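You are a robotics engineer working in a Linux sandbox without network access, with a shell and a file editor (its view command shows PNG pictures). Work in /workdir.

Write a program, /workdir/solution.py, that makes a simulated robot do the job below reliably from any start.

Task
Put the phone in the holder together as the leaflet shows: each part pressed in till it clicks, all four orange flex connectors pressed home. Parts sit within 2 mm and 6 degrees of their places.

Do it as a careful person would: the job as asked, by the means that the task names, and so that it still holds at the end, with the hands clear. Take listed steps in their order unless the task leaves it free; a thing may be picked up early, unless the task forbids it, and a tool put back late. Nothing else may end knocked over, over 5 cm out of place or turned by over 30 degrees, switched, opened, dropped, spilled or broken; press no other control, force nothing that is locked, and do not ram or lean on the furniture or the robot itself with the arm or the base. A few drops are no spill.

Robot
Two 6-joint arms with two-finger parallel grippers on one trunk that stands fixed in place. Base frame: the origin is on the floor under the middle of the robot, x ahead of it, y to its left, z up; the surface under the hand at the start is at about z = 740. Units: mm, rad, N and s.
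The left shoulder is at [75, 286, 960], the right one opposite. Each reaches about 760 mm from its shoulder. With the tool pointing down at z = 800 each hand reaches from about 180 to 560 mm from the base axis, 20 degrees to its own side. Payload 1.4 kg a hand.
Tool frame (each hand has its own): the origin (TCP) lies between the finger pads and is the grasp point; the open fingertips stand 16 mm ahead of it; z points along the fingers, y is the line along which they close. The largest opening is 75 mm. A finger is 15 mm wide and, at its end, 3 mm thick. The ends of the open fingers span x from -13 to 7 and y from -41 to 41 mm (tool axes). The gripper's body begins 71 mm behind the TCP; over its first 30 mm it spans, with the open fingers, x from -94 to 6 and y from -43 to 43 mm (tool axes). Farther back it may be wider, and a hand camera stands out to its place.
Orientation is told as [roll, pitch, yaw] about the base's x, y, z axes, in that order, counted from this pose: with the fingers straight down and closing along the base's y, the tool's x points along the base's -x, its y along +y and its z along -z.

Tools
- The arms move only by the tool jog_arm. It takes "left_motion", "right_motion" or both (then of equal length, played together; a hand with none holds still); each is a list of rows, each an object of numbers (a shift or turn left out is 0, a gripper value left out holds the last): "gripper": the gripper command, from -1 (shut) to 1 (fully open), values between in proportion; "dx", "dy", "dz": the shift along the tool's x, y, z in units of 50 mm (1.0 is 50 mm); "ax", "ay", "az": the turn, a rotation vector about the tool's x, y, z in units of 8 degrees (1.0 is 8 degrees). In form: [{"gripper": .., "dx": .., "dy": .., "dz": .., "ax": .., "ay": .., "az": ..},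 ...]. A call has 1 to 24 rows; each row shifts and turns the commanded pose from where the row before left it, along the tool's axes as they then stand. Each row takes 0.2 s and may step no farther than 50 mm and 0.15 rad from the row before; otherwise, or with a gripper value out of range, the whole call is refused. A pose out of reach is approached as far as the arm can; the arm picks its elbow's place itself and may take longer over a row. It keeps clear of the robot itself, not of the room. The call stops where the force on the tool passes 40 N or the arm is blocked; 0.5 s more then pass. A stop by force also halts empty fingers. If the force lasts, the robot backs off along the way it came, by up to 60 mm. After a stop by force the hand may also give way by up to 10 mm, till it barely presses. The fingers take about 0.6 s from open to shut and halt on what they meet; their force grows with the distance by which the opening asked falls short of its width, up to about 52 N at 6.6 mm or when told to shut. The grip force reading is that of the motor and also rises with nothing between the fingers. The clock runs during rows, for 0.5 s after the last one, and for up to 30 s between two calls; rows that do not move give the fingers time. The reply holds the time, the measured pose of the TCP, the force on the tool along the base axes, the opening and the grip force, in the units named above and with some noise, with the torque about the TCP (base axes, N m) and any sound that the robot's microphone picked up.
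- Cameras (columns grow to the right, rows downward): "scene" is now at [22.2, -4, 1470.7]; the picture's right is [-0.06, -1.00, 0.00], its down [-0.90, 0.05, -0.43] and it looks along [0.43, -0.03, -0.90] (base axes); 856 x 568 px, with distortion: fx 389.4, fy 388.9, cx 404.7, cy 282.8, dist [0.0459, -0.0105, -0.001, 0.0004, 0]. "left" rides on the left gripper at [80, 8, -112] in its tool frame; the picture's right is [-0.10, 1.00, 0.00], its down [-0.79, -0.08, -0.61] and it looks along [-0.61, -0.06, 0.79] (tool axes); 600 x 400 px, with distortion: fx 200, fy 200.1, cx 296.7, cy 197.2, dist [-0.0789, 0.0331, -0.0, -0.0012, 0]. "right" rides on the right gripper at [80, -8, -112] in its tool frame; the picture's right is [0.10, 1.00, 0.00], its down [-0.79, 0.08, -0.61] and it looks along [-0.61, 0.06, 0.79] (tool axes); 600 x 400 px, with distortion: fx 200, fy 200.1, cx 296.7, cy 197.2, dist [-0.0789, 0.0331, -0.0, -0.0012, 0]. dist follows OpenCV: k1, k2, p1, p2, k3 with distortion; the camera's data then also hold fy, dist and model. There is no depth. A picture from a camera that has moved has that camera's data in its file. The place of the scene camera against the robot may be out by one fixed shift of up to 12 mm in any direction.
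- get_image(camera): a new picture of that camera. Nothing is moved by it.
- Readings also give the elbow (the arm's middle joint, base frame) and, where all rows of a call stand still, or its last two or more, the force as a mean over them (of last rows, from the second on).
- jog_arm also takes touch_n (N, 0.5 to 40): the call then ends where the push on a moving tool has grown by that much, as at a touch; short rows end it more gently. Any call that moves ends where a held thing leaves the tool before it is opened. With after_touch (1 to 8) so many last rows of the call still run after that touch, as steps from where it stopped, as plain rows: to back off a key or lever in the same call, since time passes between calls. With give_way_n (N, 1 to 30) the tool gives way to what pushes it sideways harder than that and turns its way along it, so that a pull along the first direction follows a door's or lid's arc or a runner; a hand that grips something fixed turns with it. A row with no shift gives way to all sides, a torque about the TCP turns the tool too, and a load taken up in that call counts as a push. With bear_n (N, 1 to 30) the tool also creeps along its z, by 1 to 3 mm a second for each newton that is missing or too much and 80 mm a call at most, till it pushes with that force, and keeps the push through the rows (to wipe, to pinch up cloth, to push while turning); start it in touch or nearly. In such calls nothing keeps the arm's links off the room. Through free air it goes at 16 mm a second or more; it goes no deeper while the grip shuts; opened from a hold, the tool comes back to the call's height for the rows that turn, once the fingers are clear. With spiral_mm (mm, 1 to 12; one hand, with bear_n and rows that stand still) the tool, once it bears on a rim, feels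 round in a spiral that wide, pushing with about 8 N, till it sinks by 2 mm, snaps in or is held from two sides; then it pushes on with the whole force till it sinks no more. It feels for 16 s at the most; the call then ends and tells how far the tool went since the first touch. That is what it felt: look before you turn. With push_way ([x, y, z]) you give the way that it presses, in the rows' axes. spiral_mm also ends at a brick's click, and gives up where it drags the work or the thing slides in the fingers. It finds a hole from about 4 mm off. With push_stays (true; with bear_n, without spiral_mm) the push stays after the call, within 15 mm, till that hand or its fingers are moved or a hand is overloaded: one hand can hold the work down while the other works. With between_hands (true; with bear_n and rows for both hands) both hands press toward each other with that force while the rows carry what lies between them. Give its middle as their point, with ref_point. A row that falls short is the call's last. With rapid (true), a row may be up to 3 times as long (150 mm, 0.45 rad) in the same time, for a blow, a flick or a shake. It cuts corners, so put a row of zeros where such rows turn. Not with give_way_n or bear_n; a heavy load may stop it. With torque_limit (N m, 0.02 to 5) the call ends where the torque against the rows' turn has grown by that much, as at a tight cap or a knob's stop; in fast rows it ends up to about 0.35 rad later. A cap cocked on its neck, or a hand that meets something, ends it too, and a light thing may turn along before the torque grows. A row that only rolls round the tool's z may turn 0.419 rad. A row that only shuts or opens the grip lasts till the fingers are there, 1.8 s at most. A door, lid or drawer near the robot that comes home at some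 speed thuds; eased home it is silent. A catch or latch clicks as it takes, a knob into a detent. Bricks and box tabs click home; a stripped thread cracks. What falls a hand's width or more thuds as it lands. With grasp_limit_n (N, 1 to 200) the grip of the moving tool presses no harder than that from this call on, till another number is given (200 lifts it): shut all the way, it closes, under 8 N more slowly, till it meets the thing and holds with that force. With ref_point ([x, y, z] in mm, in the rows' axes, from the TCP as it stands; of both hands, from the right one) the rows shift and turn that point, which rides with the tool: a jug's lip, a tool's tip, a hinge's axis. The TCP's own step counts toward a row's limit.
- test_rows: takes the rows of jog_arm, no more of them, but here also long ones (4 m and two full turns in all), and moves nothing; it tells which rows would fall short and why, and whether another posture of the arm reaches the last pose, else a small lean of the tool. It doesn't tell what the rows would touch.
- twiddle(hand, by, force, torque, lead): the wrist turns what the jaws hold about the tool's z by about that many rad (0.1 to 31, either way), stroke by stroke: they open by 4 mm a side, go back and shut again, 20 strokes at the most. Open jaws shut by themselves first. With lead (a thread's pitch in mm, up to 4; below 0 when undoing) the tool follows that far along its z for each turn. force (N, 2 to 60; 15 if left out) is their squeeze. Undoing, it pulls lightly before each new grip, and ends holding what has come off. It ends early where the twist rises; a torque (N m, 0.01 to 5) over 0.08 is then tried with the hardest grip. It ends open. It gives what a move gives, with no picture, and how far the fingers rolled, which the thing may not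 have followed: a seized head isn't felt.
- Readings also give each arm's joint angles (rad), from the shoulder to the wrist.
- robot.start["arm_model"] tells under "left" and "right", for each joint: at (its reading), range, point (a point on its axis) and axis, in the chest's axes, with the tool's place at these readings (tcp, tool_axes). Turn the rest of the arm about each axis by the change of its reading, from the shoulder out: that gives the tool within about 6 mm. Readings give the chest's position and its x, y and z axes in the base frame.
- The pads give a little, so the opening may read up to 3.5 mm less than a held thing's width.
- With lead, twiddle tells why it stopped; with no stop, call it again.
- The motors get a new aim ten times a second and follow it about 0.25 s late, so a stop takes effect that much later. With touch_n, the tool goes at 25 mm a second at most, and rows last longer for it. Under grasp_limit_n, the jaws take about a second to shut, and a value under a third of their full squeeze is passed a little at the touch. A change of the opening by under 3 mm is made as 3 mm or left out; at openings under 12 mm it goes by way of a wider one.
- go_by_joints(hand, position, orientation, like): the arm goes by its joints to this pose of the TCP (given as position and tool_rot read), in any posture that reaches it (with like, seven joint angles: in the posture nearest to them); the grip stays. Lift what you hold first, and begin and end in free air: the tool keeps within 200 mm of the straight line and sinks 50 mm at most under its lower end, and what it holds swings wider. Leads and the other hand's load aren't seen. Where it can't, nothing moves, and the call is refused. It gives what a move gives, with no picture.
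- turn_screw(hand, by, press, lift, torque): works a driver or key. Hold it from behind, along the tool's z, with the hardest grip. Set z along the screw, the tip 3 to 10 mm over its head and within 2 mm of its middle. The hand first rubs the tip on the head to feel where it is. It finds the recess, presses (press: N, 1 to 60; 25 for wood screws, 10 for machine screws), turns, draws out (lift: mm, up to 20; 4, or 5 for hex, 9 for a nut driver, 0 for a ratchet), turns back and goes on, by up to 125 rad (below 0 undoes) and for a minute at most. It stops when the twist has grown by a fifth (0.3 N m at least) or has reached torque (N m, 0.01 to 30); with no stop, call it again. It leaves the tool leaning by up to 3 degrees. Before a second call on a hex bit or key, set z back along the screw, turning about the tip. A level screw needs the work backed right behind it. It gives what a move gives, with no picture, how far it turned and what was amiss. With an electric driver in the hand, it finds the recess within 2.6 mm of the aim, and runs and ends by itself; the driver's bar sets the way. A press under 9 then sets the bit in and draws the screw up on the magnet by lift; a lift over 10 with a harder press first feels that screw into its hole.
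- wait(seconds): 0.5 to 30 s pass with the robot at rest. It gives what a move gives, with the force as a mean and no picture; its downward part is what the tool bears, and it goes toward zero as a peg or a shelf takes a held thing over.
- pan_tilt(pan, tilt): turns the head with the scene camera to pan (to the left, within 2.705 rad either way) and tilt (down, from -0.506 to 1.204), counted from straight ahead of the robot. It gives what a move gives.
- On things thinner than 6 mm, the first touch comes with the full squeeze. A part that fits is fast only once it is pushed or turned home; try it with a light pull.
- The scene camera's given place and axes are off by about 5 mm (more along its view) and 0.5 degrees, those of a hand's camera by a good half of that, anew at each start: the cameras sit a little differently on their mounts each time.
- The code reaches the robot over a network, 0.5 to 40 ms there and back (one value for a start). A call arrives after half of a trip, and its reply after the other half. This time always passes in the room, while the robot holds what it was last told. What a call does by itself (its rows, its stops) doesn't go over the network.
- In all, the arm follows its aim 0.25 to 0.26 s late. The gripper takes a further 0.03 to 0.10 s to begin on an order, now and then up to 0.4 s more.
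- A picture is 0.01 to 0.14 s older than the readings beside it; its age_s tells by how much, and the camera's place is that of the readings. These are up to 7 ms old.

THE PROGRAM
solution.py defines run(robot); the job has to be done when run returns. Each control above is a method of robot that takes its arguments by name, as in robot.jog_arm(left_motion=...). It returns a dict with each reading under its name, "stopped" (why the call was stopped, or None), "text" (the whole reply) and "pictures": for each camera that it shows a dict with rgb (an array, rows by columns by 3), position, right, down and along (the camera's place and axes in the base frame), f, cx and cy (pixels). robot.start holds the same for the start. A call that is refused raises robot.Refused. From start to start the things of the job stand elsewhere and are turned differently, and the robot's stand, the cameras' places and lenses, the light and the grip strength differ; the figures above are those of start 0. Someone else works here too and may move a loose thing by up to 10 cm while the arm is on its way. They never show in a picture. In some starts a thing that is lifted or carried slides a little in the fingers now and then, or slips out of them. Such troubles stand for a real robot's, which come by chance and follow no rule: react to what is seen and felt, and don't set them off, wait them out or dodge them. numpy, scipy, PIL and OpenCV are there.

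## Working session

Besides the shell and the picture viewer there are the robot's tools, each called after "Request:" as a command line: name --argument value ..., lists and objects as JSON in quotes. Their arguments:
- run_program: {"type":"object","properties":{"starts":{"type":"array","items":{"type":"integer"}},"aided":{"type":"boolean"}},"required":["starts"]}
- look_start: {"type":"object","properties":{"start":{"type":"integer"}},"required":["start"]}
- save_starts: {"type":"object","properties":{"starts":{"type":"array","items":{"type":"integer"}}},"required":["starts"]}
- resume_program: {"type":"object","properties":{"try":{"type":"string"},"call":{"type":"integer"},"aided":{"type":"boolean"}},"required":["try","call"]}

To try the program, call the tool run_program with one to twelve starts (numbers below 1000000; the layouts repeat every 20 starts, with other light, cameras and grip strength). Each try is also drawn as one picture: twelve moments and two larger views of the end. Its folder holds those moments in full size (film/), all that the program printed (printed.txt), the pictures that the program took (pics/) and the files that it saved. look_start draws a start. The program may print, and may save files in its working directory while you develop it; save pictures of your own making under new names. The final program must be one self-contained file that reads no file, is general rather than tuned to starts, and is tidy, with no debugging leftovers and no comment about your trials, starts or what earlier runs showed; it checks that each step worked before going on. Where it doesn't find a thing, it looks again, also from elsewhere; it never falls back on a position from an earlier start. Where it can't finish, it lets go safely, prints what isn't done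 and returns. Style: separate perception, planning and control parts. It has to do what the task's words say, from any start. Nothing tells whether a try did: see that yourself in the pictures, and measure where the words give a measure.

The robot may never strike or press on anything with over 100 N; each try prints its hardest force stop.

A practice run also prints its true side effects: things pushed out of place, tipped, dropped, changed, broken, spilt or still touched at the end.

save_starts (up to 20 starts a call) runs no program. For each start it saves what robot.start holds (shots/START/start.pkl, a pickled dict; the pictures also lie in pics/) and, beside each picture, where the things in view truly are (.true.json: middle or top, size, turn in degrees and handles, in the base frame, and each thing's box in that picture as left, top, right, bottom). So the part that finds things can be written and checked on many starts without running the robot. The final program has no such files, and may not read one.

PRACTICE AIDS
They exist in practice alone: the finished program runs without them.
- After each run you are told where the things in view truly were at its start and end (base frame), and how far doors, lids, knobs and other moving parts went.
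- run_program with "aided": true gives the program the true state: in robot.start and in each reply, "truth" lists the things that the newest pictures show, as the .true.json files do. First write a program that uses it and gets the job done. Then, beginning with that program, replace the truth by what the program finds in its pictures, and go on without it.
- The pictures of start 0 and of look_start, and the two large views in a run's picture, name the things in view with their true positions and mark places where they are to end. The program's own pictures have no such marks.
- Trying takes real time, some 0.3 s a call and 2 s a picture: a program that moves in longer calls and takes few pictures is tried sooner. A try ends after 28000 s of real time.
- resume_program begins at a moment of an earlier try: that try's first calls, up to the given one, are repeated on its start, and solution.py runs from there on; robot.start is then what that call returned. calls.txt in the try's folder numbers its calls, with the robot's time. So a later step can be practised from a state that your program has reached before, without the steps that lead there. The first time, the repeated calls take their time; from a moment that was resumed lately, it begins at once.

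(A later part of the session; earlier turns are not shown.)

```bash
mkdir -p /workdir/dev && cd /workdir && cat > dev/base.py <<'E'
import numpy as np, cv2, pickle, json
from scipy.spatial.transform import Rotation as Rot
R0=np.diag([-1.,1.,-1.])
def rpy2R(r): return Rot.from_euler('xyz',r).as_matrix()@R0
def R2rpy(R): return Rot.from_matrix(R@R0.T).as_euler('xyz')
class Arm:
    def __init__(s,robot,side):
        s.r=robot; s.side=side; s.last=robot.start
        s.cp,s.cR=s.pose()
    def pose(s):
        return np.array(s.last[s.side+'_position'],float), rpy2R(s.last[s.side+'_tool_rot'])
    def rows(s,p,R,p0,R0_,step=45,ang=0.13,grip=None):
        rv=Rot.from_matrix(R0_.T@R).as_rotvec()
        n=int(max(1,np.ceil(np.linalg.norm(p-p0)/step),np.ceil(np.linalg.norm(rv)/ang)))
        rows=[]; Rc=R0_
        for i in range(n):
            d=Rc.T@(p-p0)/n/50; a=np.degrees(rv/n)/8
            row=dict(dx=d[0],dy=d[1],dz=d[2],ax=a[0],ay=a[1],az=a[2])
            row={k:float(v) for k,v in row.items()}
            if grip is not None: row['gripper']=grip
            rows.append(row); Rc=Rc@Rot.from_rotvec(rv/n).as_matrix()
        return rows
    def jog(s,rows,**kw):
        s.last=s.r.jog_arm(**{s.side+'_motion':rows},**kw); return s.last
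    def goto(s,p,R,grip=None,**kw):
        p=np.array(p,float)
        rows=s.rows(p,R,s.cp,s.cR,grip=grip)
        for i in range(0,len(rows),24): r=s.jog(rows[i:i+24],**kw)
        s.cp,s.cR=p,R
        return r
E
cat > dev/e1.py <<'E'
def run(robot):
    L=Arm(robot,'left'); Rr=Arm(robot,'right')
    def rep(a,tag):
        p,R=a.pose()
        print(tag,'cmd',a.cp.round(1),R2rpy(a.cR).round(3),'meas',p,R2rpy(R).round(3),a.last[a.side+'_force'],a.last['stopped'],a.last[a.side+'_joint angles'], list(a.last.get('pictures',{}).keys()))
    r=Rr.goto([430,-150,960],rpy2R([0,0,0])); print(r['text']); rep(Rr,'a')
    r=robot.get_image(camera='right'); print(r['text']); print(r.keys()); print(r.get('truth'))
    # leaflet
    for y,z in [(-150,930),(-50,930),(50,930),(50,850),(-50,850),(-150,850)]:
        Rr.goto([600,y,z+20],rpy2R([0,-0.35,0])); rep(Rr,'b')
        robot.get_image(camera='right')
    Rr.goto([450,-50,900],rpy2R([0,0,0])); rep(Rr,'c')
    Rr.goto([490,-50,810],rpy2R([0,0,0])); rep(Rr,'c')
    robot.get_image(camera='right')
    robot.get_image(camera='scene')
    Rr.goto([490,-280,810],rpy2R([0,0,0])); rep(Rr,'c')
    robot.get_image(camera='right')
E
cat dev/base.py dev/e1.py > solution.py; python3 - <<'E'
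import cv2, numpy as np
ims=[cv2.imread(f'/workdir/shots/{s}/pics/000_scene.png') for s in range(20)]
a=ims[1][20:200,345:590]
cv2.imwrite('/tmp/l.png',cv2.resize(a,None,fx=5,fy=5,interpolation=cv2.INTER_CUBIC))
for s in range(20):
  for c in ['left','right']:
    im=cv2.imread(f'/workdir/shots/{s}/pics/000_{c}.png',0)
    import json; j=json.load(open(f'/workdir/shots/{s}/pics/000_{c}.json'))
    print(s,c,round(cv2.Laplacian(cv2.GaussianBlur(im,(0,0),0.8),cv2.CV_32F).std(),2),j['f'],j['fy'],j['cx'],j['cy'],j['dist'],end=' | ')
  print()
E
```

```text
0 left 4.09 200.0 200.1 296.7 197.2 [-0.0789, 0.0331, -0.0, -0.0012, 0] | 0 right 7.98 200.0 200.1 296.7 197.2 [-0.0789, 0.0331, -0.0, -0.0012, 0] | 
1 left 6.24 200.0 200.1 296.7 197.2 [-0.0789, 0.0331, -0.0, -0.0012, 0] | 1 right 5.28 200.0 200.1 296.7 197.2 [-0.0789, 0.0331, -0.0, -0.0012, 0] | 
2 left 7.07 200.0 200.1 296.7 197.2 [-0.0789, 0.0331, -0.0, -0.0012, 0] | 2 right 8.37 200.0 200.1 296.7 197.2 [-0.0789, 0.0331, -0.0, -0.0012, 0] | 
3 left 5.25 200.0 200.1 296.7 197.2 [-0.0789, 0.0331, -0.0, -0.0012, 0] | 3 right 7.05 200.0 200.1 296.7 197.2 [-0.0789, 0.0331, -0.0, -0.0012, 0] | 
4 left 7.37 200.0 200.1 296.7 197.2 [-0.0789, 0.0331, -0.0, -0.0012, 0] | 4 right 6.35 200.0 200.1 296.7 197.2 [-0.0789, 0.0331, -0.0, -0.0012, 0] | 
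5 left 6.35 200.0 200.1 296.7 197.2 [-0.0789, 0.0331, -0.0, -0.0012, 0] | 5 right 7.04 200.0 200.1 296.7 197.2 [-0.0789, 0.0331, -0.0, -0.0012, 0] | 
6 left 8.76 200.0 200.1 296.7 197.2 [-0.0789, 0.0331, -0.0, -0.0012, 0] | 6 right 8.96 200.0 200.1 296.7 197.2 [-0.0789, 0.0331, -0.0, -0.0012, 0] | 
7 left 5.0 200.0 200.1 296.7 197.2 [-0.0789, 0.0331, -0.0, -0.0012, 0] | 7 right 6.21 200.0 200.1 296.7 197.2 [-0.0789, 0.0331, -0.0, -0.0012, 0] | 
8 left 4.93 200.0 200.1 296.7 197.2 [-0.0789, 0.0331, -0.0, -0.0012, 0] | 8 right 7.38 200.0 200.1 296.7 197.2 [-0.0789, 0.0331, -0.0, -0.0012, 0] | 
9 left 7.01 200.0 200.1 296.7 197.2 [-0.0789, 0.0331, -0.0, -0.0012, 0] | 9 right 5.38 200.0 200.1 296.7 197.2 [-0.0789, 0.0331, -0.0, -0.0012, 0] | 
10 left 8.23 200.0 200.1 296.7 197.2 [-0.0789, 0.0331, -0.0, -0.0012, 0] | 10 right 4.98 200.0 200.1 296.7 197.2 [-0.0789, 0.0331, -0.0, -0.0012, 0] | 
11 left 5.47 200.0 200.1 296.7 197.2 [-0.0789, 0.0331, -0.0, -0.0012, 0] | 11 right 6.47 200.0 200.1 296.7 197.2 [-0.0789, 0.0331, -0.0, -0.0012, 0] | 
12 left 6.4 200.0 200.1 296.7 197.2 [-0.0789, 0.0331, -0.0, -0.0012, 0] | 12 right 4.72 200.0 200.1 296.7 197.2 [-0.0789, 0.0331, -0.0, -0.0012, 0] | 
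13 left 4.79 200.0 200.1 296.7 197.2 [-0.0789, 0.0331, -0.0, -0.0012, 0] | 13 right 5.8 200.0 200.1 296.7 197.2 [-0.0789, 0.0331, -0.0, -0.0012, 0] | 
14 left 7.35 200.0 200.1 296.7 197.2 [-0.0789, 0.0331, -0.0, -0.0012, 0] | 14 right 7.18 200.0 200.1 296.7 197.2 [-0.0789, 0.0331, -0.0, -0.0012, 0] | 
15 left 5.92 200.0 200.1 296.7 197.2 [-0.0789, 0.0331, -0.0, -0.0012, 0] | 15 right 6.1 200.0 200.1 296.7 197.2 [-0.0789, 0.0331, -0.0, -0.0012, 0] | 
16 left 8.64 200.0 200.1 296.7 197.2 [-0.0789, 0.0331, -0.0, -0.0012, 0] | 16 right 6.64 200.0 200.1 296.7 197.2 [-0.0789, 0.0331, -0.0, -0.0012, 0] | 
17 left 6.67 200.0 200.1 296.7 197.2 [-0.0789, 0.0331, -0.0, -0.0012, 0] | 17 right 4.63 200.0 200.1 296.7 197.2 [-0.0789, 0.0331, -0.0, -0.0012, 0] | 
18 left 5.53 200.0 200.1 296.7 197.2 [-0.0789, 0.0331, -0.0, -0.0012, 0] | 18 right 8.08 200.0 200.1 296.7 197.2 [-0.0789, 0.0331, -0.0, -0.0012, 0] | 
19 left 5.69 200.0 200.1 296.7 197.2 [-0.0789, 0.0331, -0.0, -0.0012, 0] | 19 right 9.76 200.0 200.1 296.7 197.2 [-0.0789, 0.0331, -0.0, -0.0012, 0] | 
```

Request:
run_program --starts '[4]' --aided true

```text
start 4: the program ran to its end; ended at 12 s after 20 calls; force stops 0; side effects: none; picture: runs/003_start4/film.png
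truly, at the start (base frame, mm): earpiece middle [446.0, 214.0, 745.0], turned -120.0 degrees; logic board middle [515.0, 121.0, 751.0], turned -98.0 degrees; copper shield middle [403.0, 110.0, 749.0], turned -82.0 degrees; tin shield middle [438.0, 141.0, 744.0], turned -84.0 degrees; main camera middle [502.0, 171.0, 745.0], turned -65.0 degrees; port board middle [364.0, -223.0, 752.0], turned -80.0 degrees; brass shield middle [368.0, -306.0, 744.0], turned -129.0 degrees; vibration motor middle [364.0, -337.0, 752.0], turned -90.0 degrees; loudspeaker middle [407.0, -234.0, 745.0], turned -80.0 degrees; earphone jack middle [420.0, -321.0, 745.0], turned -67.0 degrees; pouch battery middle [518.0, -233.0, 752.0], turned -87.0 degrees; camera cover middle [528.0, 230.0, 750.0], turned -87.0 degrees; speaker cover middle [518.0, -337.0, 750.0], turned -94.0 degrees; phone frame middle [476.0, -50.0, 757.0], turned -90.0 degrees; display connector middle [480.0, -22.0, 765.0], turned to 120.0 degrees (shut 0.0, open 125.0); phone leaflet middle [728.0, -48.0, 873.0], turned -88.0 degrees
truly, at the end (base frame, mm): earpiece middle [446.0, 214.0, 745.0], turned -120.0 degrees; logic board middle [515.0, 121.0, 751.0], turned -98.0 degrees; copper shield middle [403.0, 110.0, 749.0], turned -82.0 degrees; tin shield middle [438.0, 141.0, 744.0], turned -84.0 degrees; main camera middle [502.0, 171.0, 745.0], turned -65.0 degrees; port board middle [387.0, -271.0, 745.0], turned -84.0 degrees; brass shield middle [368.0, -306.0, 744.0], turned -129.0 degrees; vibration motor middle [364.0, -337.0, 752.0], turned -90.0 degrees; loudspeaker middle [407.0, -234.0, 745.0], turned -80.0 degrees; earphone jack middle [420.0, -321.0, 745.0], turned -67.0 degrees; pouch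 battery middle [518.0, -233.0, 752.0], turned -87.0 degrees; camera cover middle [528.0, 230.0, 750.0], turned -87.0 degrees; speaker cover middle [518.0, -337.0, 750.0], turned -94.0 degrees; round cell middle [358.0, -580.0, 752.0], turned -90.0 degrees; round cell middle [407.0, -580.0, 752.0], turned 90.0 degrees; round cell middle [457.0, -580.0, 752.0], turned -90.0 degrees
truly, parts that move: display connector turns from 0 (shut) to 125 (open) degrees: 120 at the start, 120 to 120 on the way, 120 at the end; port connector turns from 0 (shut) to 125 (open) degrees: 120 at the start, 120 to 120 on the way, 120 at the end; fingerprint connector turns from 0 (shut) to 125 (open) degrees: 120 at the start, 120 to 120 on the way, 120 at the end
 [743.0, 761.0]}, {'name': 'brass shield', 'centre': [368.0, -306.0, 744.0], 'size': [9.0, 15.0, 2.0], 'yaw': -129.0, 'tilt': 0, 'foot_top_z': [743.0, 745.0]}, {'name': 'vibration motor', 'centre': [364.0, -337.0, 752.0], 'size': [10.0, 10.0, 3.0], 'yaw': -90.0, 'tilt': 0, 'foot_top_z': [750.0, 753.0]}, {'name': 'loudspeaker', 'centre': [407.0, -234.0, 745.0], 'size': [23.0, 15.0, 4.0], 'yaw': -80.0, 'tilt': 0, 'foot_top_z': [743.0, 747.0]}, {'name': 'earphone jack', 'centre': [420.0, -321.0, 745.0], 'size': [12.0, 6.0, 4.0], 'yaw': -67.0, 'tilt': 0, 'foot_top_z': [743.0, 747.0]}, {'name': 'pouch battery', 'centre': [518.0, -233.0, 752.0], 'size': [76.0, 58.0, 5.0], 'yaw': -87.0, 'tilt': 0, 'foot_top_z': [750.0, 755.0]}, {'name': 'camera cover', 'centre': [528.0, 230.0, 750.0], 'size': [52.0, 74.0, 2.0], 'yaw': -87.0, 'tilt': 0, 'foot_top_z': [749.0, 751.0]}, {'name': 'speaker cover', 'centre': [518.0, -337.0, 750.0], 'size': [34.0, 74.0, 2.0], 'yaw': -94.0, 'tilt': 0, 'foot_top_z': [749.0, 751.0]}]
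b cmd [ 600. -150.  950.] [ 0.   -0.35  0.  ] meas [ 521.9 -144.2  955.7] [ 0.04  -0.232 -0.016] [-8.4, -3.2, -3.3] None [0.309, 0.96, 0.0, 0.494, 1.456, 1.606, 0.316] []
b cmd [600. -50. 950.] [ 0.   -0.35  0.  ] meas [ 518.5 -134.7  950.3] [ 0.031 -0.222  0.005] [0.2, -1.5, -2.8] None [0.332, 0.972, 0.0, 0.49, 1.457, 1.611, 0.319] []
b cmd [600.  50. 950.] [ 0.   -0.35  0.  ] meas [ 525.5 -120.8  954.3] [ 0.049 -0.267  0.002] [-8.5, -4.2, -3.8] None [0.353, 0.991, 0.0, 0.442, 1.442, 1.616, 0.339] []
b cmd [600.  50. 870.] [ 0.   -0.35  0.  ] meas [ 478.  -133.3  870.1] [-0.011 -0.106  0.011] [7.3, 2.3, -0.9] None [0.363, 0.841, 0.0, 1.058, 1.147, 1.618, 0.351] []
b cmd [600. -50. 870.] [ 0.   -0.35  0.  ] meas [ 484.7 -230.6  873.3] [-0.007 -0.154 -0.019] [8.2, 2.3, -0.5] None [0.157, 0.695, 0.0, 1.295, 1.0, 1.604, 0.175] []
b cmd [ 600. -150.  870.] [ 0.   -0.35  0.  ] meas [ 485.8 -329.3  871.6] [-0.005 -0.155 -0.019] [5.1, -0.4, -1.2] None [-0.066, 0.677, 0.0, 1.332, 0.976, 1.567, -0.045] []
c cmd [450. -50. 900.] [0. 0. 0.] meas [ 349.  -233.5  928.6] [0.002 0.164 0.017] [5.6, 0.9, 0.8] None [0.185, 0.426, 0.0, 1.552, 1.326, 1.541, 0.166] []
c cmd [490. -50. 810.] [0. 0. 0.] meas [ 362.1 -231.5  838.2] [-0.002  0.197  0.005] [0.4, 0.2, 0.7] None [0.182, 0.613, 0.0, 1.653, 1.07, 1.538, 0.175] []
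c cmd [ 490. -280.  810.] [0. 0. 0.] meas [ 369.8 -458.   831.9] [ 0.003  0.164 -0.021] [-5.2, 1.9, 0.1] None [-0.398, 0.709, 0.0, 1.503, 1.084, 1.627, -0.372] []
```

```bash
cd /workdir; ls runs/003_start4 runs/003_start4/pics; head -c 2500 runs/003_start4/printed.txt; cat runs/003_start4/calls.txt | cut -c1-200 | head; python3 - <<'E'
import json
for s in range(20):
    d={}
    for c in ['scene','left','right']:
        for t in json.load(open(f'shots/{s}/pics/000_{c}.true.json'))['things']:
            d[t['name']]=t
    m=d.get('vibration motor',{}).get('centre')
    print(s,'phone',d.get('phone frame',{}).get('centre'),'motor',m,'light',d.get('light sensor',{}).get('centre'), [(n,t['tilt']) for n,t in d.items() if t.get('tilt',0)>0 and n not in('round cell','phone leaflet')])
E
```

```text
runs/003_start4:
calls.txt
film
film.png
pics
printed.txt
solution.py

runs/003_start4/pics:
000_left.json
000_left.png
000_right.json
000_right.png
000_scene.json
000_scene.png
002_right.json
002_right.png
004_right.json
004_right.png
006_right.json
006_right.png
008_right.json
008_right.png
010_right.json
010_right.png
013_right.json
013_right.png
015_right.json
015_right.png
018_right.json
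018_right.png
019_scene.json
019_scene.png
021_right.json
021_right.png
clock: 1.2
left_position: [284.7, 418.8, 963.9]
left_tool_rot: [0.005, 0.012, 0.009]
left_force: [-0.1, 0.8, 0.2]
left_wrist_torque: [0.0, 0.01, 0.01]
left_gripper_width: 75.1
left_gripper_force: 0.1
left_joint angles: [-0.412, 0.094, 0.0, 1.792, 1.264, 1.581, -0.403]
left_elbow: [101.1, 318.0, 1222.9]
right_position: [438.0, -147.8, 960.0]
right_tool_rot: [0.017, -0.033, 0.014]
right_force: [-4.4, -1.8, -1.4]
right_wrist_torque: [0.01, -0.03, 0.04]
right_gripper_width: 75.1
right_gripper_force: 0.1
right_joint angles: [0.346, 0.703, 0.0, 0.946, 1.454, 1.564, 0.332]
right_elbow: [240.0, -235.0, 1160.9]
right joints allow a turn about the tool's z of: [1.745, -2.443]
chest position: [-0.1, -0.1, 960.1]
chest axes: [[1.0, 0.0, 0.0], [0.0, 1.0, 0.0], [0.0, 0.0, 1.0]]
head pan, tilt: [-0.038, 1.052]
a cmd [ 430. -150.  960.] [0. 0. 0.] meas [ 438.  -147.8  960. ] [ 0.017 -0.033  0.014] [-4.4, -1.8, -1.4] None [0.346, 0.703, 0.0, 0.946, 1.454, 1.564, 0.332] []
taken
dict_keys(['stopped', 'text', 'taken', 'truth', 'pictures'])
[{'name': 'selfie camera', 'centre': [361.0, 105.0, 752.0], 'size': [6.0, 6.0, 3.0], 'yaw': -82.0, 'tilt': 0, 'foot_top_z': [750.0, 753.0]}, {'name': 'earpiece', 'centre': [446.0, 214.0, 745.0], 'size': [6.0, 13.0, 3.0], 'yaw': -120.0, 'tilt': 0, 'foot_top_z': [743.0, 746.0]}, {'name': 'light sensor', 'centre': [361.0, 225.0, 752.0], 'size': [6.0, 9.0, 3.0], 'yaw': -85.0, 'tilt': 0, 'foot_top_z': [750.0, 753.0]}, {'name': 'logic board', 'centre': [515.0, 121.0, 751.0], 'size': [37.0, 58.0, 2.0], 'yaw': -98.0, 'tilt': 0, 'foot_top_z': [750.0, 752.0]}, {'name': 'copper shield', 'centre': [403.0, 110.0, 749.0], 'size': [18.0, 20.0, 2.0], 'yaw': -82.0, 'tilt': 30, 'foot_top_z': [743.0, 755.0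]}, {'name': 'tin shield', 'centre': [438.0, 141.0, 744.0], 'size': [16.0, 10.0, 2.0], 'yaw': -84.0, 'tilt': 0, 'foot_top_z': [743.0, 745.0]}, {'name': 'main camera', 'centre': [502.0, 171.0, 745.0], 'size': [12.0, 12.0, 4.0], 'yaw': -65.0, 'tilt': 0, 'foot_top_z': [743.0, 747.0]}, {'name': 'wide-angle camera', 'centre': [464.0, 175.0, 752.0], 'size': [8.0, 8.0, 4.0], 'yaw': -95.0, 'tilt': 0, 'foot_top_z': [750.0, 754.0]}, {'name': 'port board', 'centre': [364.0, -223.0, 752.0], 'size': [27.0, 26.0, 4.0], 'yaw': -80.0, 'tilt': 31, 'foot_top_z': [743.0, 761.0]}, {'name': 'brass shield', 'centre': [368.0, -306.0, 744.0], 'size': [9.0, 15.0, 2.0], 'yaw': -129.0, 'tilt': 0, 'foot_top_z': [743.0, 745.0]}, {'name': 'vibration motor', 'centre': [364.0, -337.0, 7521 1.2 s jog_arm
2 1.2 s get_image
3 2.2 s jog_arm
4 2.2 s get_image
5 3.0 s jog_arm
6 3.0 s get_image
7 3.7 s jog_arm
8 3.8 s get_image
9 4.7 s jog_arm
10 4.8 s get_image
0 phone None motor [264.0, -287.0, 752.0] light [261.0, 275.0, 752.0] []
1 phone None motor [414.0, -187.0, 752.0] light None []
2 phone [376.0, 0.0, 757.0] motor [264.0, -287.0, 752.0] light [261.0, 275.0, 752.0] [('tin shield', 38), ('speaker cover', 2)]
3 phone None motor [264.0, -187.0, 752.0] light [261.0, 375.0, 752.0] []
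4 phone [476.0, -50.0, 757.0] motor [364.0, -337.0, 752.0] light None [('copper shield', 30), ('port board', 31)]
5 phone [426.0, 100.0, 757.0] motor [314.0, -187.0, 752.0] light [311.0, 375.0, 752.0] [('camera cover', 2)]
6 phone None motor [264.0, -137.0, 752.0] light [261.0, 425.0, 752.0] []
7 phone None motor [314.0, -237.0, 752.0] light [311.0, 325.0, 752.0] [('port board', 25)]
8 phone [376.0, 100.0, 757.0] motor [264.0, -187.0, 752.0] light [261.0, 375.0, 752.0] [('loudspeaker', 40)]
9 phone None motor [264.0, -337.0, 752.0] light [261.0, 225.0, 752.0] [('port board', 29)]
10 phone [476.0, 0.0, 757.0] motor [364.0, -287.0, 752.0] light None []
11 phone [476.0, 100.0, 757.0] motor [364.0, -187.0, 752.0] light [361.0, 375.0, 752.0] [('earpiece', 38)]
12 phone None motor [264.0, -187.0, 752.0] light [314.0, 388.0, 752.0] [('loudspeaker', 31)]
13 phone [476.0, 50.0, 757.0] motor None light [361.0, 325.0, 752.0] [('port board', 19)]
14 phone [426.0, 100.0, 757.0] motor [314.0, -187.0, 752.0] light [311.0, 375.0, 752.0] [('speaker cover', 3)]
15 phone [476.0, 50.0, 757.0] motor [364.0, -237.0, 752.0] light [361.0, 325.0, 752.0] [('camera cover', 2), ('speaker cover', 6)]
16 phone [476.0, 0.0, 757.0] motor [364.0, -287.0, 752.0] light [361.0, 275.0, 752.0] [('camera cover', 2)]
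17 phone [426.0, 50.0, 757.0] motor [314.0, -237.0, 752.0] light [311.0, 325.0, 752.0] []
18 phone [476.0, -50.0, 757.0] motor [364.0, -337.0, 752.0] light [361.0, 225.0, 752.0] []
19 phone [476.0, 0.0, 757.0] motor [364.0, -287.0, 752.0] light None [('copper shield', 23), ('speaker cover', 2)]
```

View /workdir/runs/003_start4/film.png

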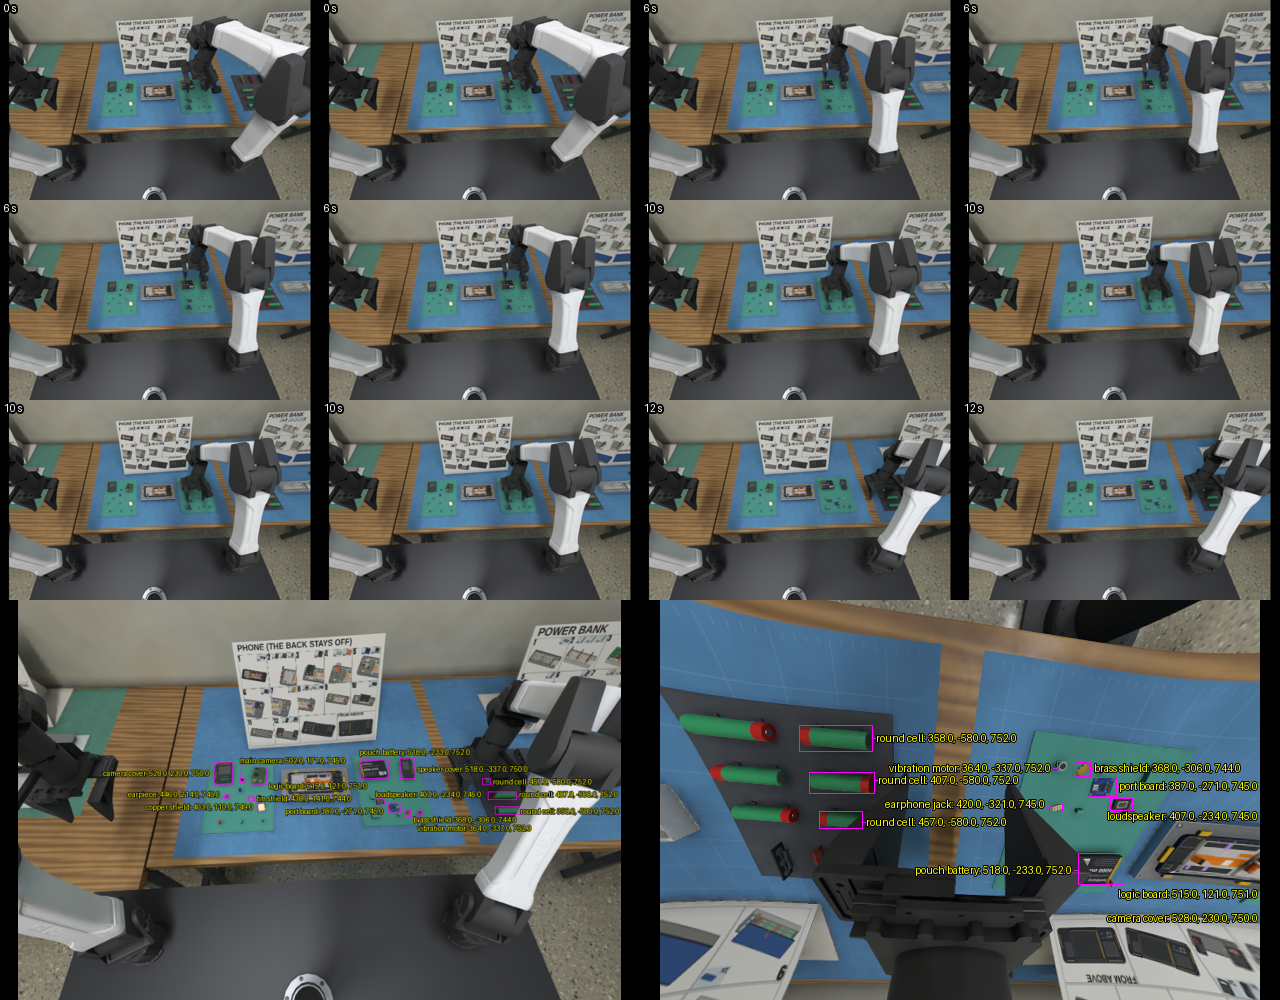

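```bash
cd /workdir && cat >> dev/base.py <<'E'
class Kin:
    def __init__(s,m,chest=np.array([0,0,960.])):
        k=[0,1,3,4,5,6]
        s.at=np.array(m['at'])[k]; s.rng=np.array(m['range'])[k]
        s.pt=np.array(m['point'])[k]+chest; s.ax=np.array(m['axis'])[k]; s.ax/=np.linalg.norm(s.ax,axis=1)[:,None]
        s.tcp=np.array(m['tcp'])+chest
        u,_,vt=np.linalg.svd(np.array(m['tool_axes']).T); s.R=u@vt
    def fk(s,q,jac=False):
        R=np.eye(3); t=np.zeros(3); A=[];P=[]
        for i in range(6):
            A.append(R@s.ax[i]); P.append(R@s.pt[i]+t)
            Ri=cv2.Rodrigues(s.ax[i]*(q[i]-s.at[i]))[0]
            t=R@(s.pt[i]-Ri@s.pt[i])+t; R=R@Ri
        p=R@s.tcp+t
        if not jac: return p,R@s.R
        A=np.array(A);P=np.array(P)
        return p,R@s.R,np.vstack([np.cross(A,p-P).T,A.T])
    def ik(s,p,R,q=None):
        q=np.array([0,0.7,1.4,1.0,1.57,0]) if q is None else np.array(q,float)
        for it in range(60):
            pp,RR,J=s.fk(q,True)
            e=np.r_[p-pp,200*Rot.from_matrix(R@RR.T).as_rotvec()]
            if np.linalg.norm(e)<1e-3: break
            J=J.copy(); J[3:]*=200
            dq=np.linalg.solve(J.T@J+4*np.eye(6),J.T@e)
            dq*=min(1,0.4/np.abs(dq).max())
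            q=np.clip(q+dq,s.rng[:,0],s.rng[:,1])
        return q,np.linalg.norm(e)
E
cat > /tmp/k.py <<'E'
exec(open('/workdir/dev/base.py').read())
s=pickle.load(open('/workdir/shots/6/start.pkl','rb'))
K=Kin(s['arm_model']['right'])
for z in [760,800,850,900]:
  for pitch in [0,-0.1,-0.2,-0.3,-0.5,-0.8]:
    ok=[x for x in range(100,900,5) if K.ik(np.array([x,-300,z]),rpy2R([0,pitch,0]))[1]<0.5]
    print(z,pitch,ok[0]-60,ok[-1]-60,K.ik(np.array([ok[-1],-300,z]),rpy2R([0,pitch,0]))[0].round(2))
E
python3 /tmp/k.py
cat > dev/e2.py <<'E'
def run(robot):
    L=Arm(robot,'left'); Rr=Arm(robot,'right')
    def rep(a,tag):
        p,R=a.pose()
        print(tag,'cmd',a.cp.round(1),R2rpy(a.cR).round(3),'err',(p-a.cp).round(1),(R2rpy(R)-R2rpy(a.cR)).round(3),a.last[a.side+'_force'],a.last['stopped'],a.last[a.side+'_joint angles'])
    Rr.goto([300,-300,950],rpy2R([0,0,0]))
    L.goto([350,150,900],rpy2R([0,0,0])); rep(L,'a')
    for y,x,z in [(270,540,880),(150,540,880),(30,540,880),(30,515,800),(150,515,800),(270,515,800)]:
        L.goto([x-20,y,z+40],rpy2R([0,-0.9,0])); rep(L,'b')
        robot.get_image(camera='left')
    L.goto([400,150,880],rpy2R([0,0,0])); rep(L,'c')
    L.goto([420,150,800],rpy2R([0,0,0])); rep(L,'c')
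    robot.get_image(camera='left')
    for i in range(3):
        L.jog([{}]); rep(L,'zero')
    for d in [(1,0,0)]*6+[(-1,0,0)]*8+[(0,1,0)]*6+[(0,-1,0)]*8+[(0,0,1)]*6+[(0,0,-1)]*8:
        L.goto(L.cp+np.array(d)*1.5,L.cR); rep(L,str(d))
E
cat dev/base.py dev/e2.py > solution.py
```

```text
760 0 55 490 [-0.    1.44  0.34  1.36  1.57 -0.  ]
760 -0.1 75 515 [-0.    1.5   0.22  1.33  1.57 -0.  ]
760 -0.2 100 535 [-0.    1.36  0.49  1.09  1.57 -0.  ]
760 -0.3 125 560 [-0.    1.37  0.47  0.99  1.57  0.  ]
760 -0.5 180 610 [-0.    1.43  0.41  0.81  1.57  0.  ]
760 -0.8 250 675 [-0.    1.47  0.46  0.42  1.57  0.  ]
800 0 40 485 [-0.    1.35  0.36  1.42  1.57 -0.  ]
800 -0.1 40 510 [-0.    1.42  0.22  1.4   1.57 -0.  ]
800 -0.2 40 530 [-0.    1.29  0.49  1.17  1.57 -0.  ]
800 -0.3 70 555 [-0.    1.29  0.48  1.07  1.57 -0.  ]
800 -0.5 145 605 [-0.    1.33  0.45  0.86  1.57  0.  ]
800 -0.8 240 675 [-0.    1.42  0.4   0.53  1.57  0.  ]
850 0 40 470 [-0.    1.17  0.53  1.44  1.57 -0.  ]
850 -0.1 40 495 [-0.    1.19  0.48  1.37  1.57 -0.  ]
850 -0.2 40 520 [-0.    1.2   0.46  1.28  1.57 -0.  ]
850 -0.3 40 545 [-0.    1.21  0.45  1.18  1.57 -0.  ]
850 -0.5 60 595 [-0.    1.22  0.46  0.96  1.57  0.  ]
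850 -0.8 140 670 [-0.    1.36  0.31  0.67  1.57  0.  ]
900 0 40 450 [-0.    1.02  0.62  1.5   1.57 -0.  ]
900 -0.1 40 480 [-0.    1.11  0.44  1.49  1.57 -0.  ]
900 -0.2 40 505 [-0.    1.12  0.41  1.41  1.57 -0.  ]
900 -0.3 40 530 [-0.    1.13  0.41  1.31  1.57 -0.  ]
900 -0.5 40 580 [-0.    1.12  0.46  1.06  1.57  0.  ]
900 -0.8 115 655 [-0.    1.18  0.48  0.68  1.57  0.  ]
```

Request:
run_program --starts '[6]' --aided true

```text
start 6: the program ran to its end; ended at 45 s after 62 calls; force stops 0; side effects: none; picture: runs/004_start6/film.png
truly, at the start (base frame, mm): selfie camera middle [261.0, 305.0, 752.0], turned -82.0 degrees; earpiece middle [264.0, 396.0, 745.0], turned -96.0 degrees; light sensor middle [261.0, 425.0, 752.0], turned -85.0 degrees; logic board middle [421.0, 320.0, 751.0], turned -94.0 degrees; copper shield middle [312.0, 304.0, 751.0], turned -83.0 degrees; tin shield middle [331.0, 423.0, 744.0], turned -83.0 degrees; main camera middle [355.0, 318.0, 745.0], turned -89.0 degrees; wide-angle camera middle [364.0, 375.0, 752.0], turned -95.0 degrees; port board middle [264.0, -13.0, 752.0], turned -85.0 degrees; brass shield middle [306.0, -59.0, 744.0], turned -95.0 degrees; vibration motor middle [264.0, -137.0, 752.0], turned -90.0 degrees; loudspeaker middle [360.0, -50.0, 745.0], turned -104.0 degrees; earphone jack middle [346.0, -134.0, 745.0], turned -82.0 degrees; pouch battery middle [418.0, -33.0, 752.0], turned -87.0 degrees; camera cover middle [434.0, 425.0, 750.0], turned -90.0 degrees; speaker cover middle [418.0, -137.0, 750.0], turned -94.0 degrees
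truly, at the end (base frame, mm): logic board middle [421.0, 320.0, 751.0], turned -94.0 degrees; copper shield middle [312.0, 304.0, 751.0], turned -83.0 degrees; tin shield middle [331.0, 423.0, 744.0], turned -83.0 degrees; main camera middle [355.0, 318.0, 745.0], turned -89.0 degrees; wide-angle camera middle [364.0, 375.0, 752.0], turned -95.0 degrees; port board middle [264.0, -13.0, 752.0], turned -85.0 degrees; brass shield middle [306.0, -59.0, 744.0], turned -95.0 degrees; vibration motor middle [264.0, -137.0, 752.0], turned -90.0 degrees; loudspeaker middle [360.0, -50.0, 745.0], turned -104.0 degrees; earphone jack middle [346.0, -134.0, 745.0], turned -82.0 degrees; pouch battery middle [418.0, -33.0, 752.0], turned -87.0 degrees; camera cover middle [434.0, 425.0, 750.0], turned -90.0 degrees; speaker cover middle [418.0, -137.0, 750.0], turned -94.0 degrees; display connector middle [381.0, 178.0, 765.0], turned to 120.0 degrees (shut 0.0, open 125.0); phone frame middle [376.0, 150.0, 757.0], turned -90.0 degrees; fingerprint connector middle [366.0, 178.0, 765.0], turned to 120.0 degrees (shut 0.0, open 125.0)
truly, parts that move: pouch battery connector turns from 0 (shut) to 125 (open) degrees: 95 at the start, 95 to 95 on the way, 95 at the end; display connector turns from 0 (shut) to 125 (open) degrees: 120 at the start, 120 to 120 on the way, 120 at the end; fingerprint connector turns from 0 (shut) to 125 (open) degrees: 120 at the start, 120 to 120 on the way, 120 at the end
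417.  148.5 800. ] [0. 0. 0.] err [0.6 2.4 0.8] [ 0.006 -0.005 -0.009] [-4.1, 3.1, 0.5] None [0.36, 0.757, 0.0, 1.508, 0.874, 1.578, 0.351]
(0, -1, 0) cmd [417. 147. 800.] [0. 0. 0.] err [1.5 2.1 1.1] [ 0.005 -0.007 -0.009] [-5.6, 2.7, 0.9] None [0.363, 0.759, 0.0, 1.503, 0.874, 1.578, 0.354]
(0, 0, 1) cmd [417.  147.  801.5] [0. 0. 0.] err [2.1 1.1 0.5] [ 0.003 -0.009 -0.009] [-5.7, 2.4, -1.0] None [0.363, 0.757, 0.0, 1.499, 0.876, 1.578, 0.354]
(0, 0, 1) cmd [417. 147. 803.] [0. 0. 0.] err [ 1.7  1.1 -0.2] [ 0.003 -0.007 -0.009] [-3.8, 2.4, -0.7] None [0.365, 0.757, 0.0, 1.497, 0.881, 1.578, 0.356]
(0, 0, 1) cmd [417.  147.  804.5] [0. 0. 0.] err [ 1.4  0.9 -1.5] [ 0.005 -0.007 -0.009] [-1.3, 1.6, -0.5] None [0.365, 0.757, 0.0, 1.497, 0.881, 1.578, 0.356]
(0, 0, 1) cmd [417. 147. 806.] [0. 0. 0.] err [ 0.5  1.  -2.4] [ 0.005 -0.004 -0.009] [-0.3, 1.1, -2.5] None [0.365, 0.756, 0.0, 1.496, 0.888, 1.578, 0.356]
(0, 0, 1) cmd [417.  147.  807.5] [0. 0. 0.] err [ 0.4  1.1 -2.7] [ 0.007 -0.002 -0.009] [1.0, -1.2, -3.4] None [0.365, 0.756, 0.0, 1.496, 0.892, 1.578, 0.356]
(0, 0, 1) cmd [417. 147. 809.] [0. 0. 0.] err [ 0.6  1.6 -3.2] [ 0.007 -0.002 -0.009] [1.2, 0.3, -3.4] None [0.363, 0.754, 0.0, 1.491, 0.895, 1.578, 0.356]
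(0, 0, -1) cmd [417.  147.  807.5] [0. 0. 0.] err [ 0.6  1.4 -1.1] [ 0.005 -0.002 -0.009] [2.1, -1.2, -2.5] None [0.365, 0.752, 0.0, 1.492, 0.897, 1.578, 0.356]
(0, 0, -1) cmd [417. 147. 806.] [0. 0. 0.] err [0.7 1.3 0. ] [ 0.005 -0.003 -0.009] [4.2, -1.2, -0.4] None [0.365, 0.754, 0.0, 1.492, 0.895, 1.578, 0.356]
(0, 0, -1) cmd [417.  147.  804.5] [0. 0. 0.] err [0.6 1.4 0.9] [ 0.007 -0.002 -0.008] [2.6, -0.6, 1.0] None [0.365, 0.754, 0.0, 1.494, 0.894, 1.578, 0.356]
(0, 0, -1) cmd [417. 147. 803.] [0. 0. 0.] err [-0.4  1.7  1.4] [ 0.007  0.    -0.008] [2.0, -0.7, 0.5] None [0.365, 0.754, 0.0, 1.497, 0.894, 1.578, 0.356]
(0, 0, -1) cmd [417.  147.  801.5] [0. 0. 0.] err [-0.2  1.4  2.6] [ 0.007  0.    -0.008] [-0.3, 0.7, 2.0] None [0.365, 0.756, 0.0, 1.497, 0.89, 1.578, 0.356]
(0, 0, -1) cmd [417. 147. 800.] [0. 0. 0.] err [-0.2  1.5  2.8] [ 0.007  0.    -0.008] [-2.8, 1.4, 2.2] None [0.365, 0.757, 0.0, 1.497, 0.887, 1.578, 0.356]
(0, 0, -1) cmd [417.  147.  798.5] [0. 0. 0.] err [-0.2  1.5  2.7] [ 0.007  0.    -0.008] [-3.3, 2.0, 2.4] None [0.365, 0.761, 0.0, 1.499, 0.883, 1.578, 0.356]
(0, 0, -1) cmd [417. 147. 797.] [0. 0. 0.] err [0.2 1.5 2.5] [ 0.007  0.    -0.008] [-3.8, 1.2, 1.9] None [0.365, 0.764, 0.0, 1.501, 0.88, 1.578, 0.356]
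```

```bash
cd /workdir; cut -c1-170 runs/004_start6/printed.txt | head -42; ls runs/004_start6/pics/*.png; python3 - <<'E'
import cv2, numpy as np,glob
f=sorted(glob.glob('/workdir/runs/004_start6/pics/*left.png'))[1:7]
ims=[cv2.imread(x)[::-1,::-1] for x in f]
cv2.imwrite('/tmp/l.png',np.vstack([np.hstack(ims[:3]),np.hstack(ims[3:][::-1])]))
E
```

```text
a cmd [350. 150. 900.] [0. 0. 0.] err [-2.5  2.9  2.6] [ 0.003  0.007 -0.024] [-5.6, 1.7, -1.4] None [0.421, 0.389, 0.0, 1.67, 1.091, 1.571, 0.396]
b cmd [520. 270. 920.] [ 0.  -0.9  0. ] err [-8.4  2.4 -3.6] [0.003 0.047 0.016] [0.3, 0.5, 2.2] None [0.084, 0.206, 0.0, 2.059, 0.024, 1.649, 0.066]
b cmd [520. 150. 920.] [ 0.  -0.9  0. ] err [ 2.2 -3.5  4. ] [-0.018 -0.013 -0.016] [-4.9, 2.5, -0.9] None [0.394, 0.309, 0.0, 1.925, 0.026, 1.85, 0.237]
b cmd [520.  30. 920.] [ 0.  -0.9  0. ] err [ 1.4 -4.5  4.2] [-0.031 -0.015 -0.002] [-5.4, 4.2, 0.5] None [0.646, 0.527, 0.0, 1.595, 0.201, 2.039, 0.422]
b cmd [495.  30. 840.] [ 0.  -0.9  0. ] err [-6.9  5.1 -3.1] [ 0.037  0.039 -0.042] [0.1, 1.0, 3.2] None [0.679, 0.599, 0.0, 1.822, -0.014, 2.072, 0.457]
b cmd [495. 150. 840.] [ 0.  -0.9  0. ] err [-4.1  3.3 -4.8] [0.018 0.022 0.012] [4.6, -1.9, -2.1] None [0.428, 0.422, 0.0, 2.157, -0.262, 1.92, 0.293]
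b cmd [495. 270. 840.] [ 0.  -0.9  0. ] err [-2.6  2.5 -3.6] [0.003 0.019 0.026] [5.9, 0.4, -2.0] None [0.093, 0.333, 0.0, 2.307, -0.377, 1.667, 0.077]
c cmd [400. 150. 880.] [0. 0. 0.] err [ 9.8  0.7 -0.1] [-0.004 -0.049 -0.014] [-5.7, 2.2, -1.5] None [0.37, 0.581, 0.0, 1.464, 1.051, 1.585, 0.354]
c cmd [420. 150. 800.] [0. 0. 0.] err [-4.4  3.8  4.4] [0.014 0.014 0.003] [0.3, 0.4, 1.4] None [0.354, 0.759, 0.0, 1.492, 0.908, 1.578, 0.356]
zero cmd [420. 150. 800.] [0. 0. 0.] err [-0.6  2.2  2.7] [ 0.007 -0.002  0.004] [-3.0, 1.5, 2.8] None [0.354, 0.761, 0.0, 1.492, 0.888, 1.578, 0.356]
zero cmd [420. 150. 800.] [0. 0. 0.] err [-0.6  2.2  2.7] [ 0.007 -0.002  0.004] [-2.8, 0.8, 1.7] None [0.354, 0.761, 0.0, 1.492, 0.888, 1.578, 0.356]
zero cmd [420. 150. 800.] [0. 0. 0.] err [-0.6  2.2  2.7] [ 0.007 -0.002  0.004] [-2.5, 0.7, 2.6] None [0.354, 0.761, 0.0, 1.492, 0.888, 1.578, 0.356]
(1, 0, 0) cmd [421.5 150.  800. ] [0. 0. 0.] err [-0.4  2.5  1.8] [ 0.007 -0.002  0.004] [-7.2, 1.5, 1.6] None [0.353, 0.768, 0.0, 1.485, 0.89, 1.578, 0.354]
(1, 0, 0) cmd [423. 150. 800.] [0. 0. 0.] err [0.3 1.4 1.6] [ 0.005 -0.005  0.002] [-7.0, 2.1, 0.4] None [0.353, 0.771, 0.0, 1.477, 0.89, 1.578, 0.354]
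(1, 0, 0) cmd [424.5 150.  800. ] [0. 0. 0.] err [0.7 0.9 1.8] [ 0.006 -0.009  0.002] [-8.4, 1.5, 0.9] None [0.353, 0.777, 0.0, 1.468, 0.89, 1.578, 0.354]
(1, 0, 0) cmd [426. 150. 800.] [0. 0. 0.] err [1.9 0.7 1.7] [ 0.004 -0.013  0.003] [-7.9, 1.5, 0.6] None [0.351, 0.784, 0.0, 1.456, 0.892, 1.578, 0.353]
(1, 0, 0) cmd [427.5 150.  800. ] [0. 0. 0.] err [2.4 0.2 1.6] [ 0.004 -0.013  0.003] [-7.0, 2.0, 1.0] None [0.349, 0.791, 0.0, 1.443, 0.897, 1.578, 0.353]
(1, 0, 0) cmd [429. 150. 800.] [0. 0. 0.] err [1.9 0.3 1.6] [ 0.004 -0.013  0.003] [-7.6, 0.9, 1.3] None [0.349, 0.794, 0.0, 1.436, 0.902, 1.578, 0.353]
(-1, 0, 0) cmd [427.5 150.  800. ] [0. 0. 0.] err [2.  0.5 0.9] [ 0.005 -0.009  0.003] [2.5, -1.3, 1.0] None [0.349, 0.794, 0.0, 1.44, 0.902, 1.578, 0.353]
(-1, 0, 0) cmd [426. 150. 800.] [0. 0. 0.] err [ 1.4  0.6 -0.1] [ 0.007 -0.004  0.002] [2.9, -1.9, -0.4] None [0.351, 0.794, 0.0, 1.447, 0.902, 1.578, 0.353]
(-1, 0, 0) cmd [424.5 150.  800. ] [0. 0. 0.] err [-0.4  1.9 -1.4] [0.011 0.005 0.002] [7.1, -2.8, -2.0] None [0.351, 0.791, 0.0, 1.457, 0.901, 1.578, 0.353]
(-1, 0, 0) cmd [423. 150. 800.] [0. 0. 0.] err [-1.1  1.8 -1. ] [0.011 0.009 0.   ] [8.4, -3.3, -2.1] None [0.353, 0.785, 0.0, 1.466, 0.901, 1.578, 0.353]
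(-1, 0, 0) cmd [421.5 150.  800. ] [0. 0. 0.] err [-1.   1.9 -1. ] [ 0.011  0.009 -0.002] [6.6, -2.4, -1.5] None [0.354, 0.782, 0.0, 1.475, 0.895, 1.578, 0.353]
(-1, 0, 0) cmd [420. 150. 800.] [0. 0. 0.] err [-1.1  2.  -1.5] [ 0.011  0.009 -0.002] [6.3, -2.2, -2.6] None [0.354, 0.777, 0.0, 1.485, 0.892, 1.578, 0.353]
(-1, 0, 0) cmd [418.5 150.  800. ] [0. 0. 0.] err [-1.6  2.1 -1.6] [ 0.011  0.009 -0.002] [6.6, -2.0, -2.4] None [0.356, 0.77, 0.0, 1.497, 0.887, 1.578, 0.353]
(-1, 0, 0) cmd [417. 150. 800.] [0. 0. 0.] err [-1.2  2.6 -1.1] [ 0.011  0.009 -0.003] [7.4, -2.3, -2.7] None [0.356, 0.766, 0.0, 1.504, 0.883, 1.578, 0.353]
(0, 1, 0) cmd [417.  151.5 800. ] [0. 0. 0.] err [-1.1  1.4 -1. ] [ 0.011  0.007 -0.002] [8.1, -3.6, -2.0] None [0.356, 0.764, 0.0, 1.504, 0.883, 1.578, 0.353]
(0, 1, 0) cmd [417. 153. 800.] [0. 0. 0.] err [-1.8  1.2 -1.6] [ 0.01   0.009 -0.   ] [7.3, -1.9, -1.7] None [0.353, 0.761, 0.0, 1.513, 0.88, 1.578, 0.353]
(0, 1, 0) cmd [417.  154.5 800. ] [0. 0. 0.] err [-1.4  1.7 -1.2] [0.01  0.009 0.004] [7.5, -3.1, -2.3] None [0.347, 0.759, 0.0, 1.515, 0.878, 1.578, 0.351]
(0, 1, 0) cmd [417. 156. 800.] [0. 0. 0.] err [-1.   1.1 -1.7] [0.01  0.007 0.004] [5.4, -3.7, -2.5] None [0.346, 0.759, 0.0, 1.517, 0.876, 1.578, 0.349]
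(0, 1, 0) cmd [417.  157.5 800. ] [0. 0. 0.] err [-0.8  1.4 -1.5] [0.01  0.007 0.004] [5.7, -2.9, -2.3] None [0.342, 0.757, 0.0, 1.518, 0.876, 1.578, 0.346]
(0, 1, 0) cmd [417. 159. 800.] [0. 0. 0.] err [-1.4  0.6 -1.4] [0.01  0.007 0.004] [5.6, -2.3, -1.4] None [0.34, 0.756, 0.0, 1.524, 0.874, 1.578, 0.344]
(0, -1, 0) cmd [417.  157.5 800. ] [0. 0. 0.] err [-1.2  2.  -1.3] [0.01  0.007 0.002] [6.3, -2.3, -1.5] None [0.34, 0.754, 0.0, 1.524, 0.874, 1.578, 0.342]
(0, -1, 0) cmd [417. 156. 800.] [0. 0. 0.] err [-1.5  2.5 -1.2] [0.01  0.007 0.   ] [0.7, 1.0, -1.5] None [0.344, 0.756, 0.0, 1.522, 0.873, 1.578, 0.342]
(0, -1, 0) cmd [417.  154.5 800. ] [0. 0. 0.] err [-1.4  2.6 -0.7] [ 0.009  0.005 -0.003] [-1.6, 0.6, -1.6] None [0.346, 0.756, 0.0, 1.52, 0.874, 1.578, 0.344]
(0, -1, 0) cmd [417. 153. 800.] [0. 0. 0.] err [ 0.   2.6 -0.2] [ 0.007  0.002 -0.005] [-3.1, 1.9, -0.5] None [0.349, 0.756, 0.0, 1.515, 0.874, 1.578, 0.344]
(0, -1, 0) cmd [417.  151.5 800. ] [0. 0. 0.] err [1.3 2.4 0.8] [ 0.007 -0.003 -0.009] [-0.1, 1.1, 0.6] None [0.353, 0.756, 0.0, 1.51, 0.874, 1.578, 0.344]
(0, -1, 0) cmd [417. 150. 800.] [0. 0. 0.] err [1.2 2.3 0.8] [ 0.006 -0.005 -0.009] [-6.6, 2.5, 0.8] None [0.356, 0.757, 0.0, 1.508, 0.874, 1.578, 0.346]
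(0, -1, 0) cmd [417.  148.5 800. ] [0. 0. 0.] err [0.6 2.4 0.8] [ 0.006 -0.005 -0.009] [-4.1, 3.1, 0.5] None [0.36, 0.757, 0.0, 1.508, 0.874, 1.578, 0.351]
(0, -1, 0) cmd [417. 147. 800.] [0. 0. 0.] err [1.5 2.1 1.1] [ 0.005 -0.007 -0.009] [-5.6, 2.7, 0.9] None [0.363, 0.759, 0.0, 1.503, 0.874, 1.578, 0.354]
(0, 0, 1) cmd [417.  147.  801.5] [0. 0. 0.] err [2.1 1.1 0.5] [ 0.003 -0.009 -0.009] [-5.7, 2.4, -1.0] None [0.363, 0.757, 0.0, 1.499, 0.876, 1.578, 0.354]
(0, 0, 1) cmd [417. 147. 803.] [0. 0. 0.] err [ 1.7  1.1 -0.2] [ 0.003 -0.007 -0.009] [-3.8, 2.4, -0.7] None [0.365, 0.757, 0.0, 1.497, 0.881, 1.578, 0.356]
runs/004_start6/pics/000_left.png
runs/004_start6/pics/000_right.png
runs/004_start6/pics/000_scene.png
runs/004_start6/pics/005_left.png
runs/004_start6/pics/007_left.png
runs/004_start6/pics/009_left.png
runs/004_start6/pics/011_left.png
runs/004_start6/pics/013_left.png
runs/004_start6/pics/016_left.png
runs/004_start6/pics/019_left.png
```

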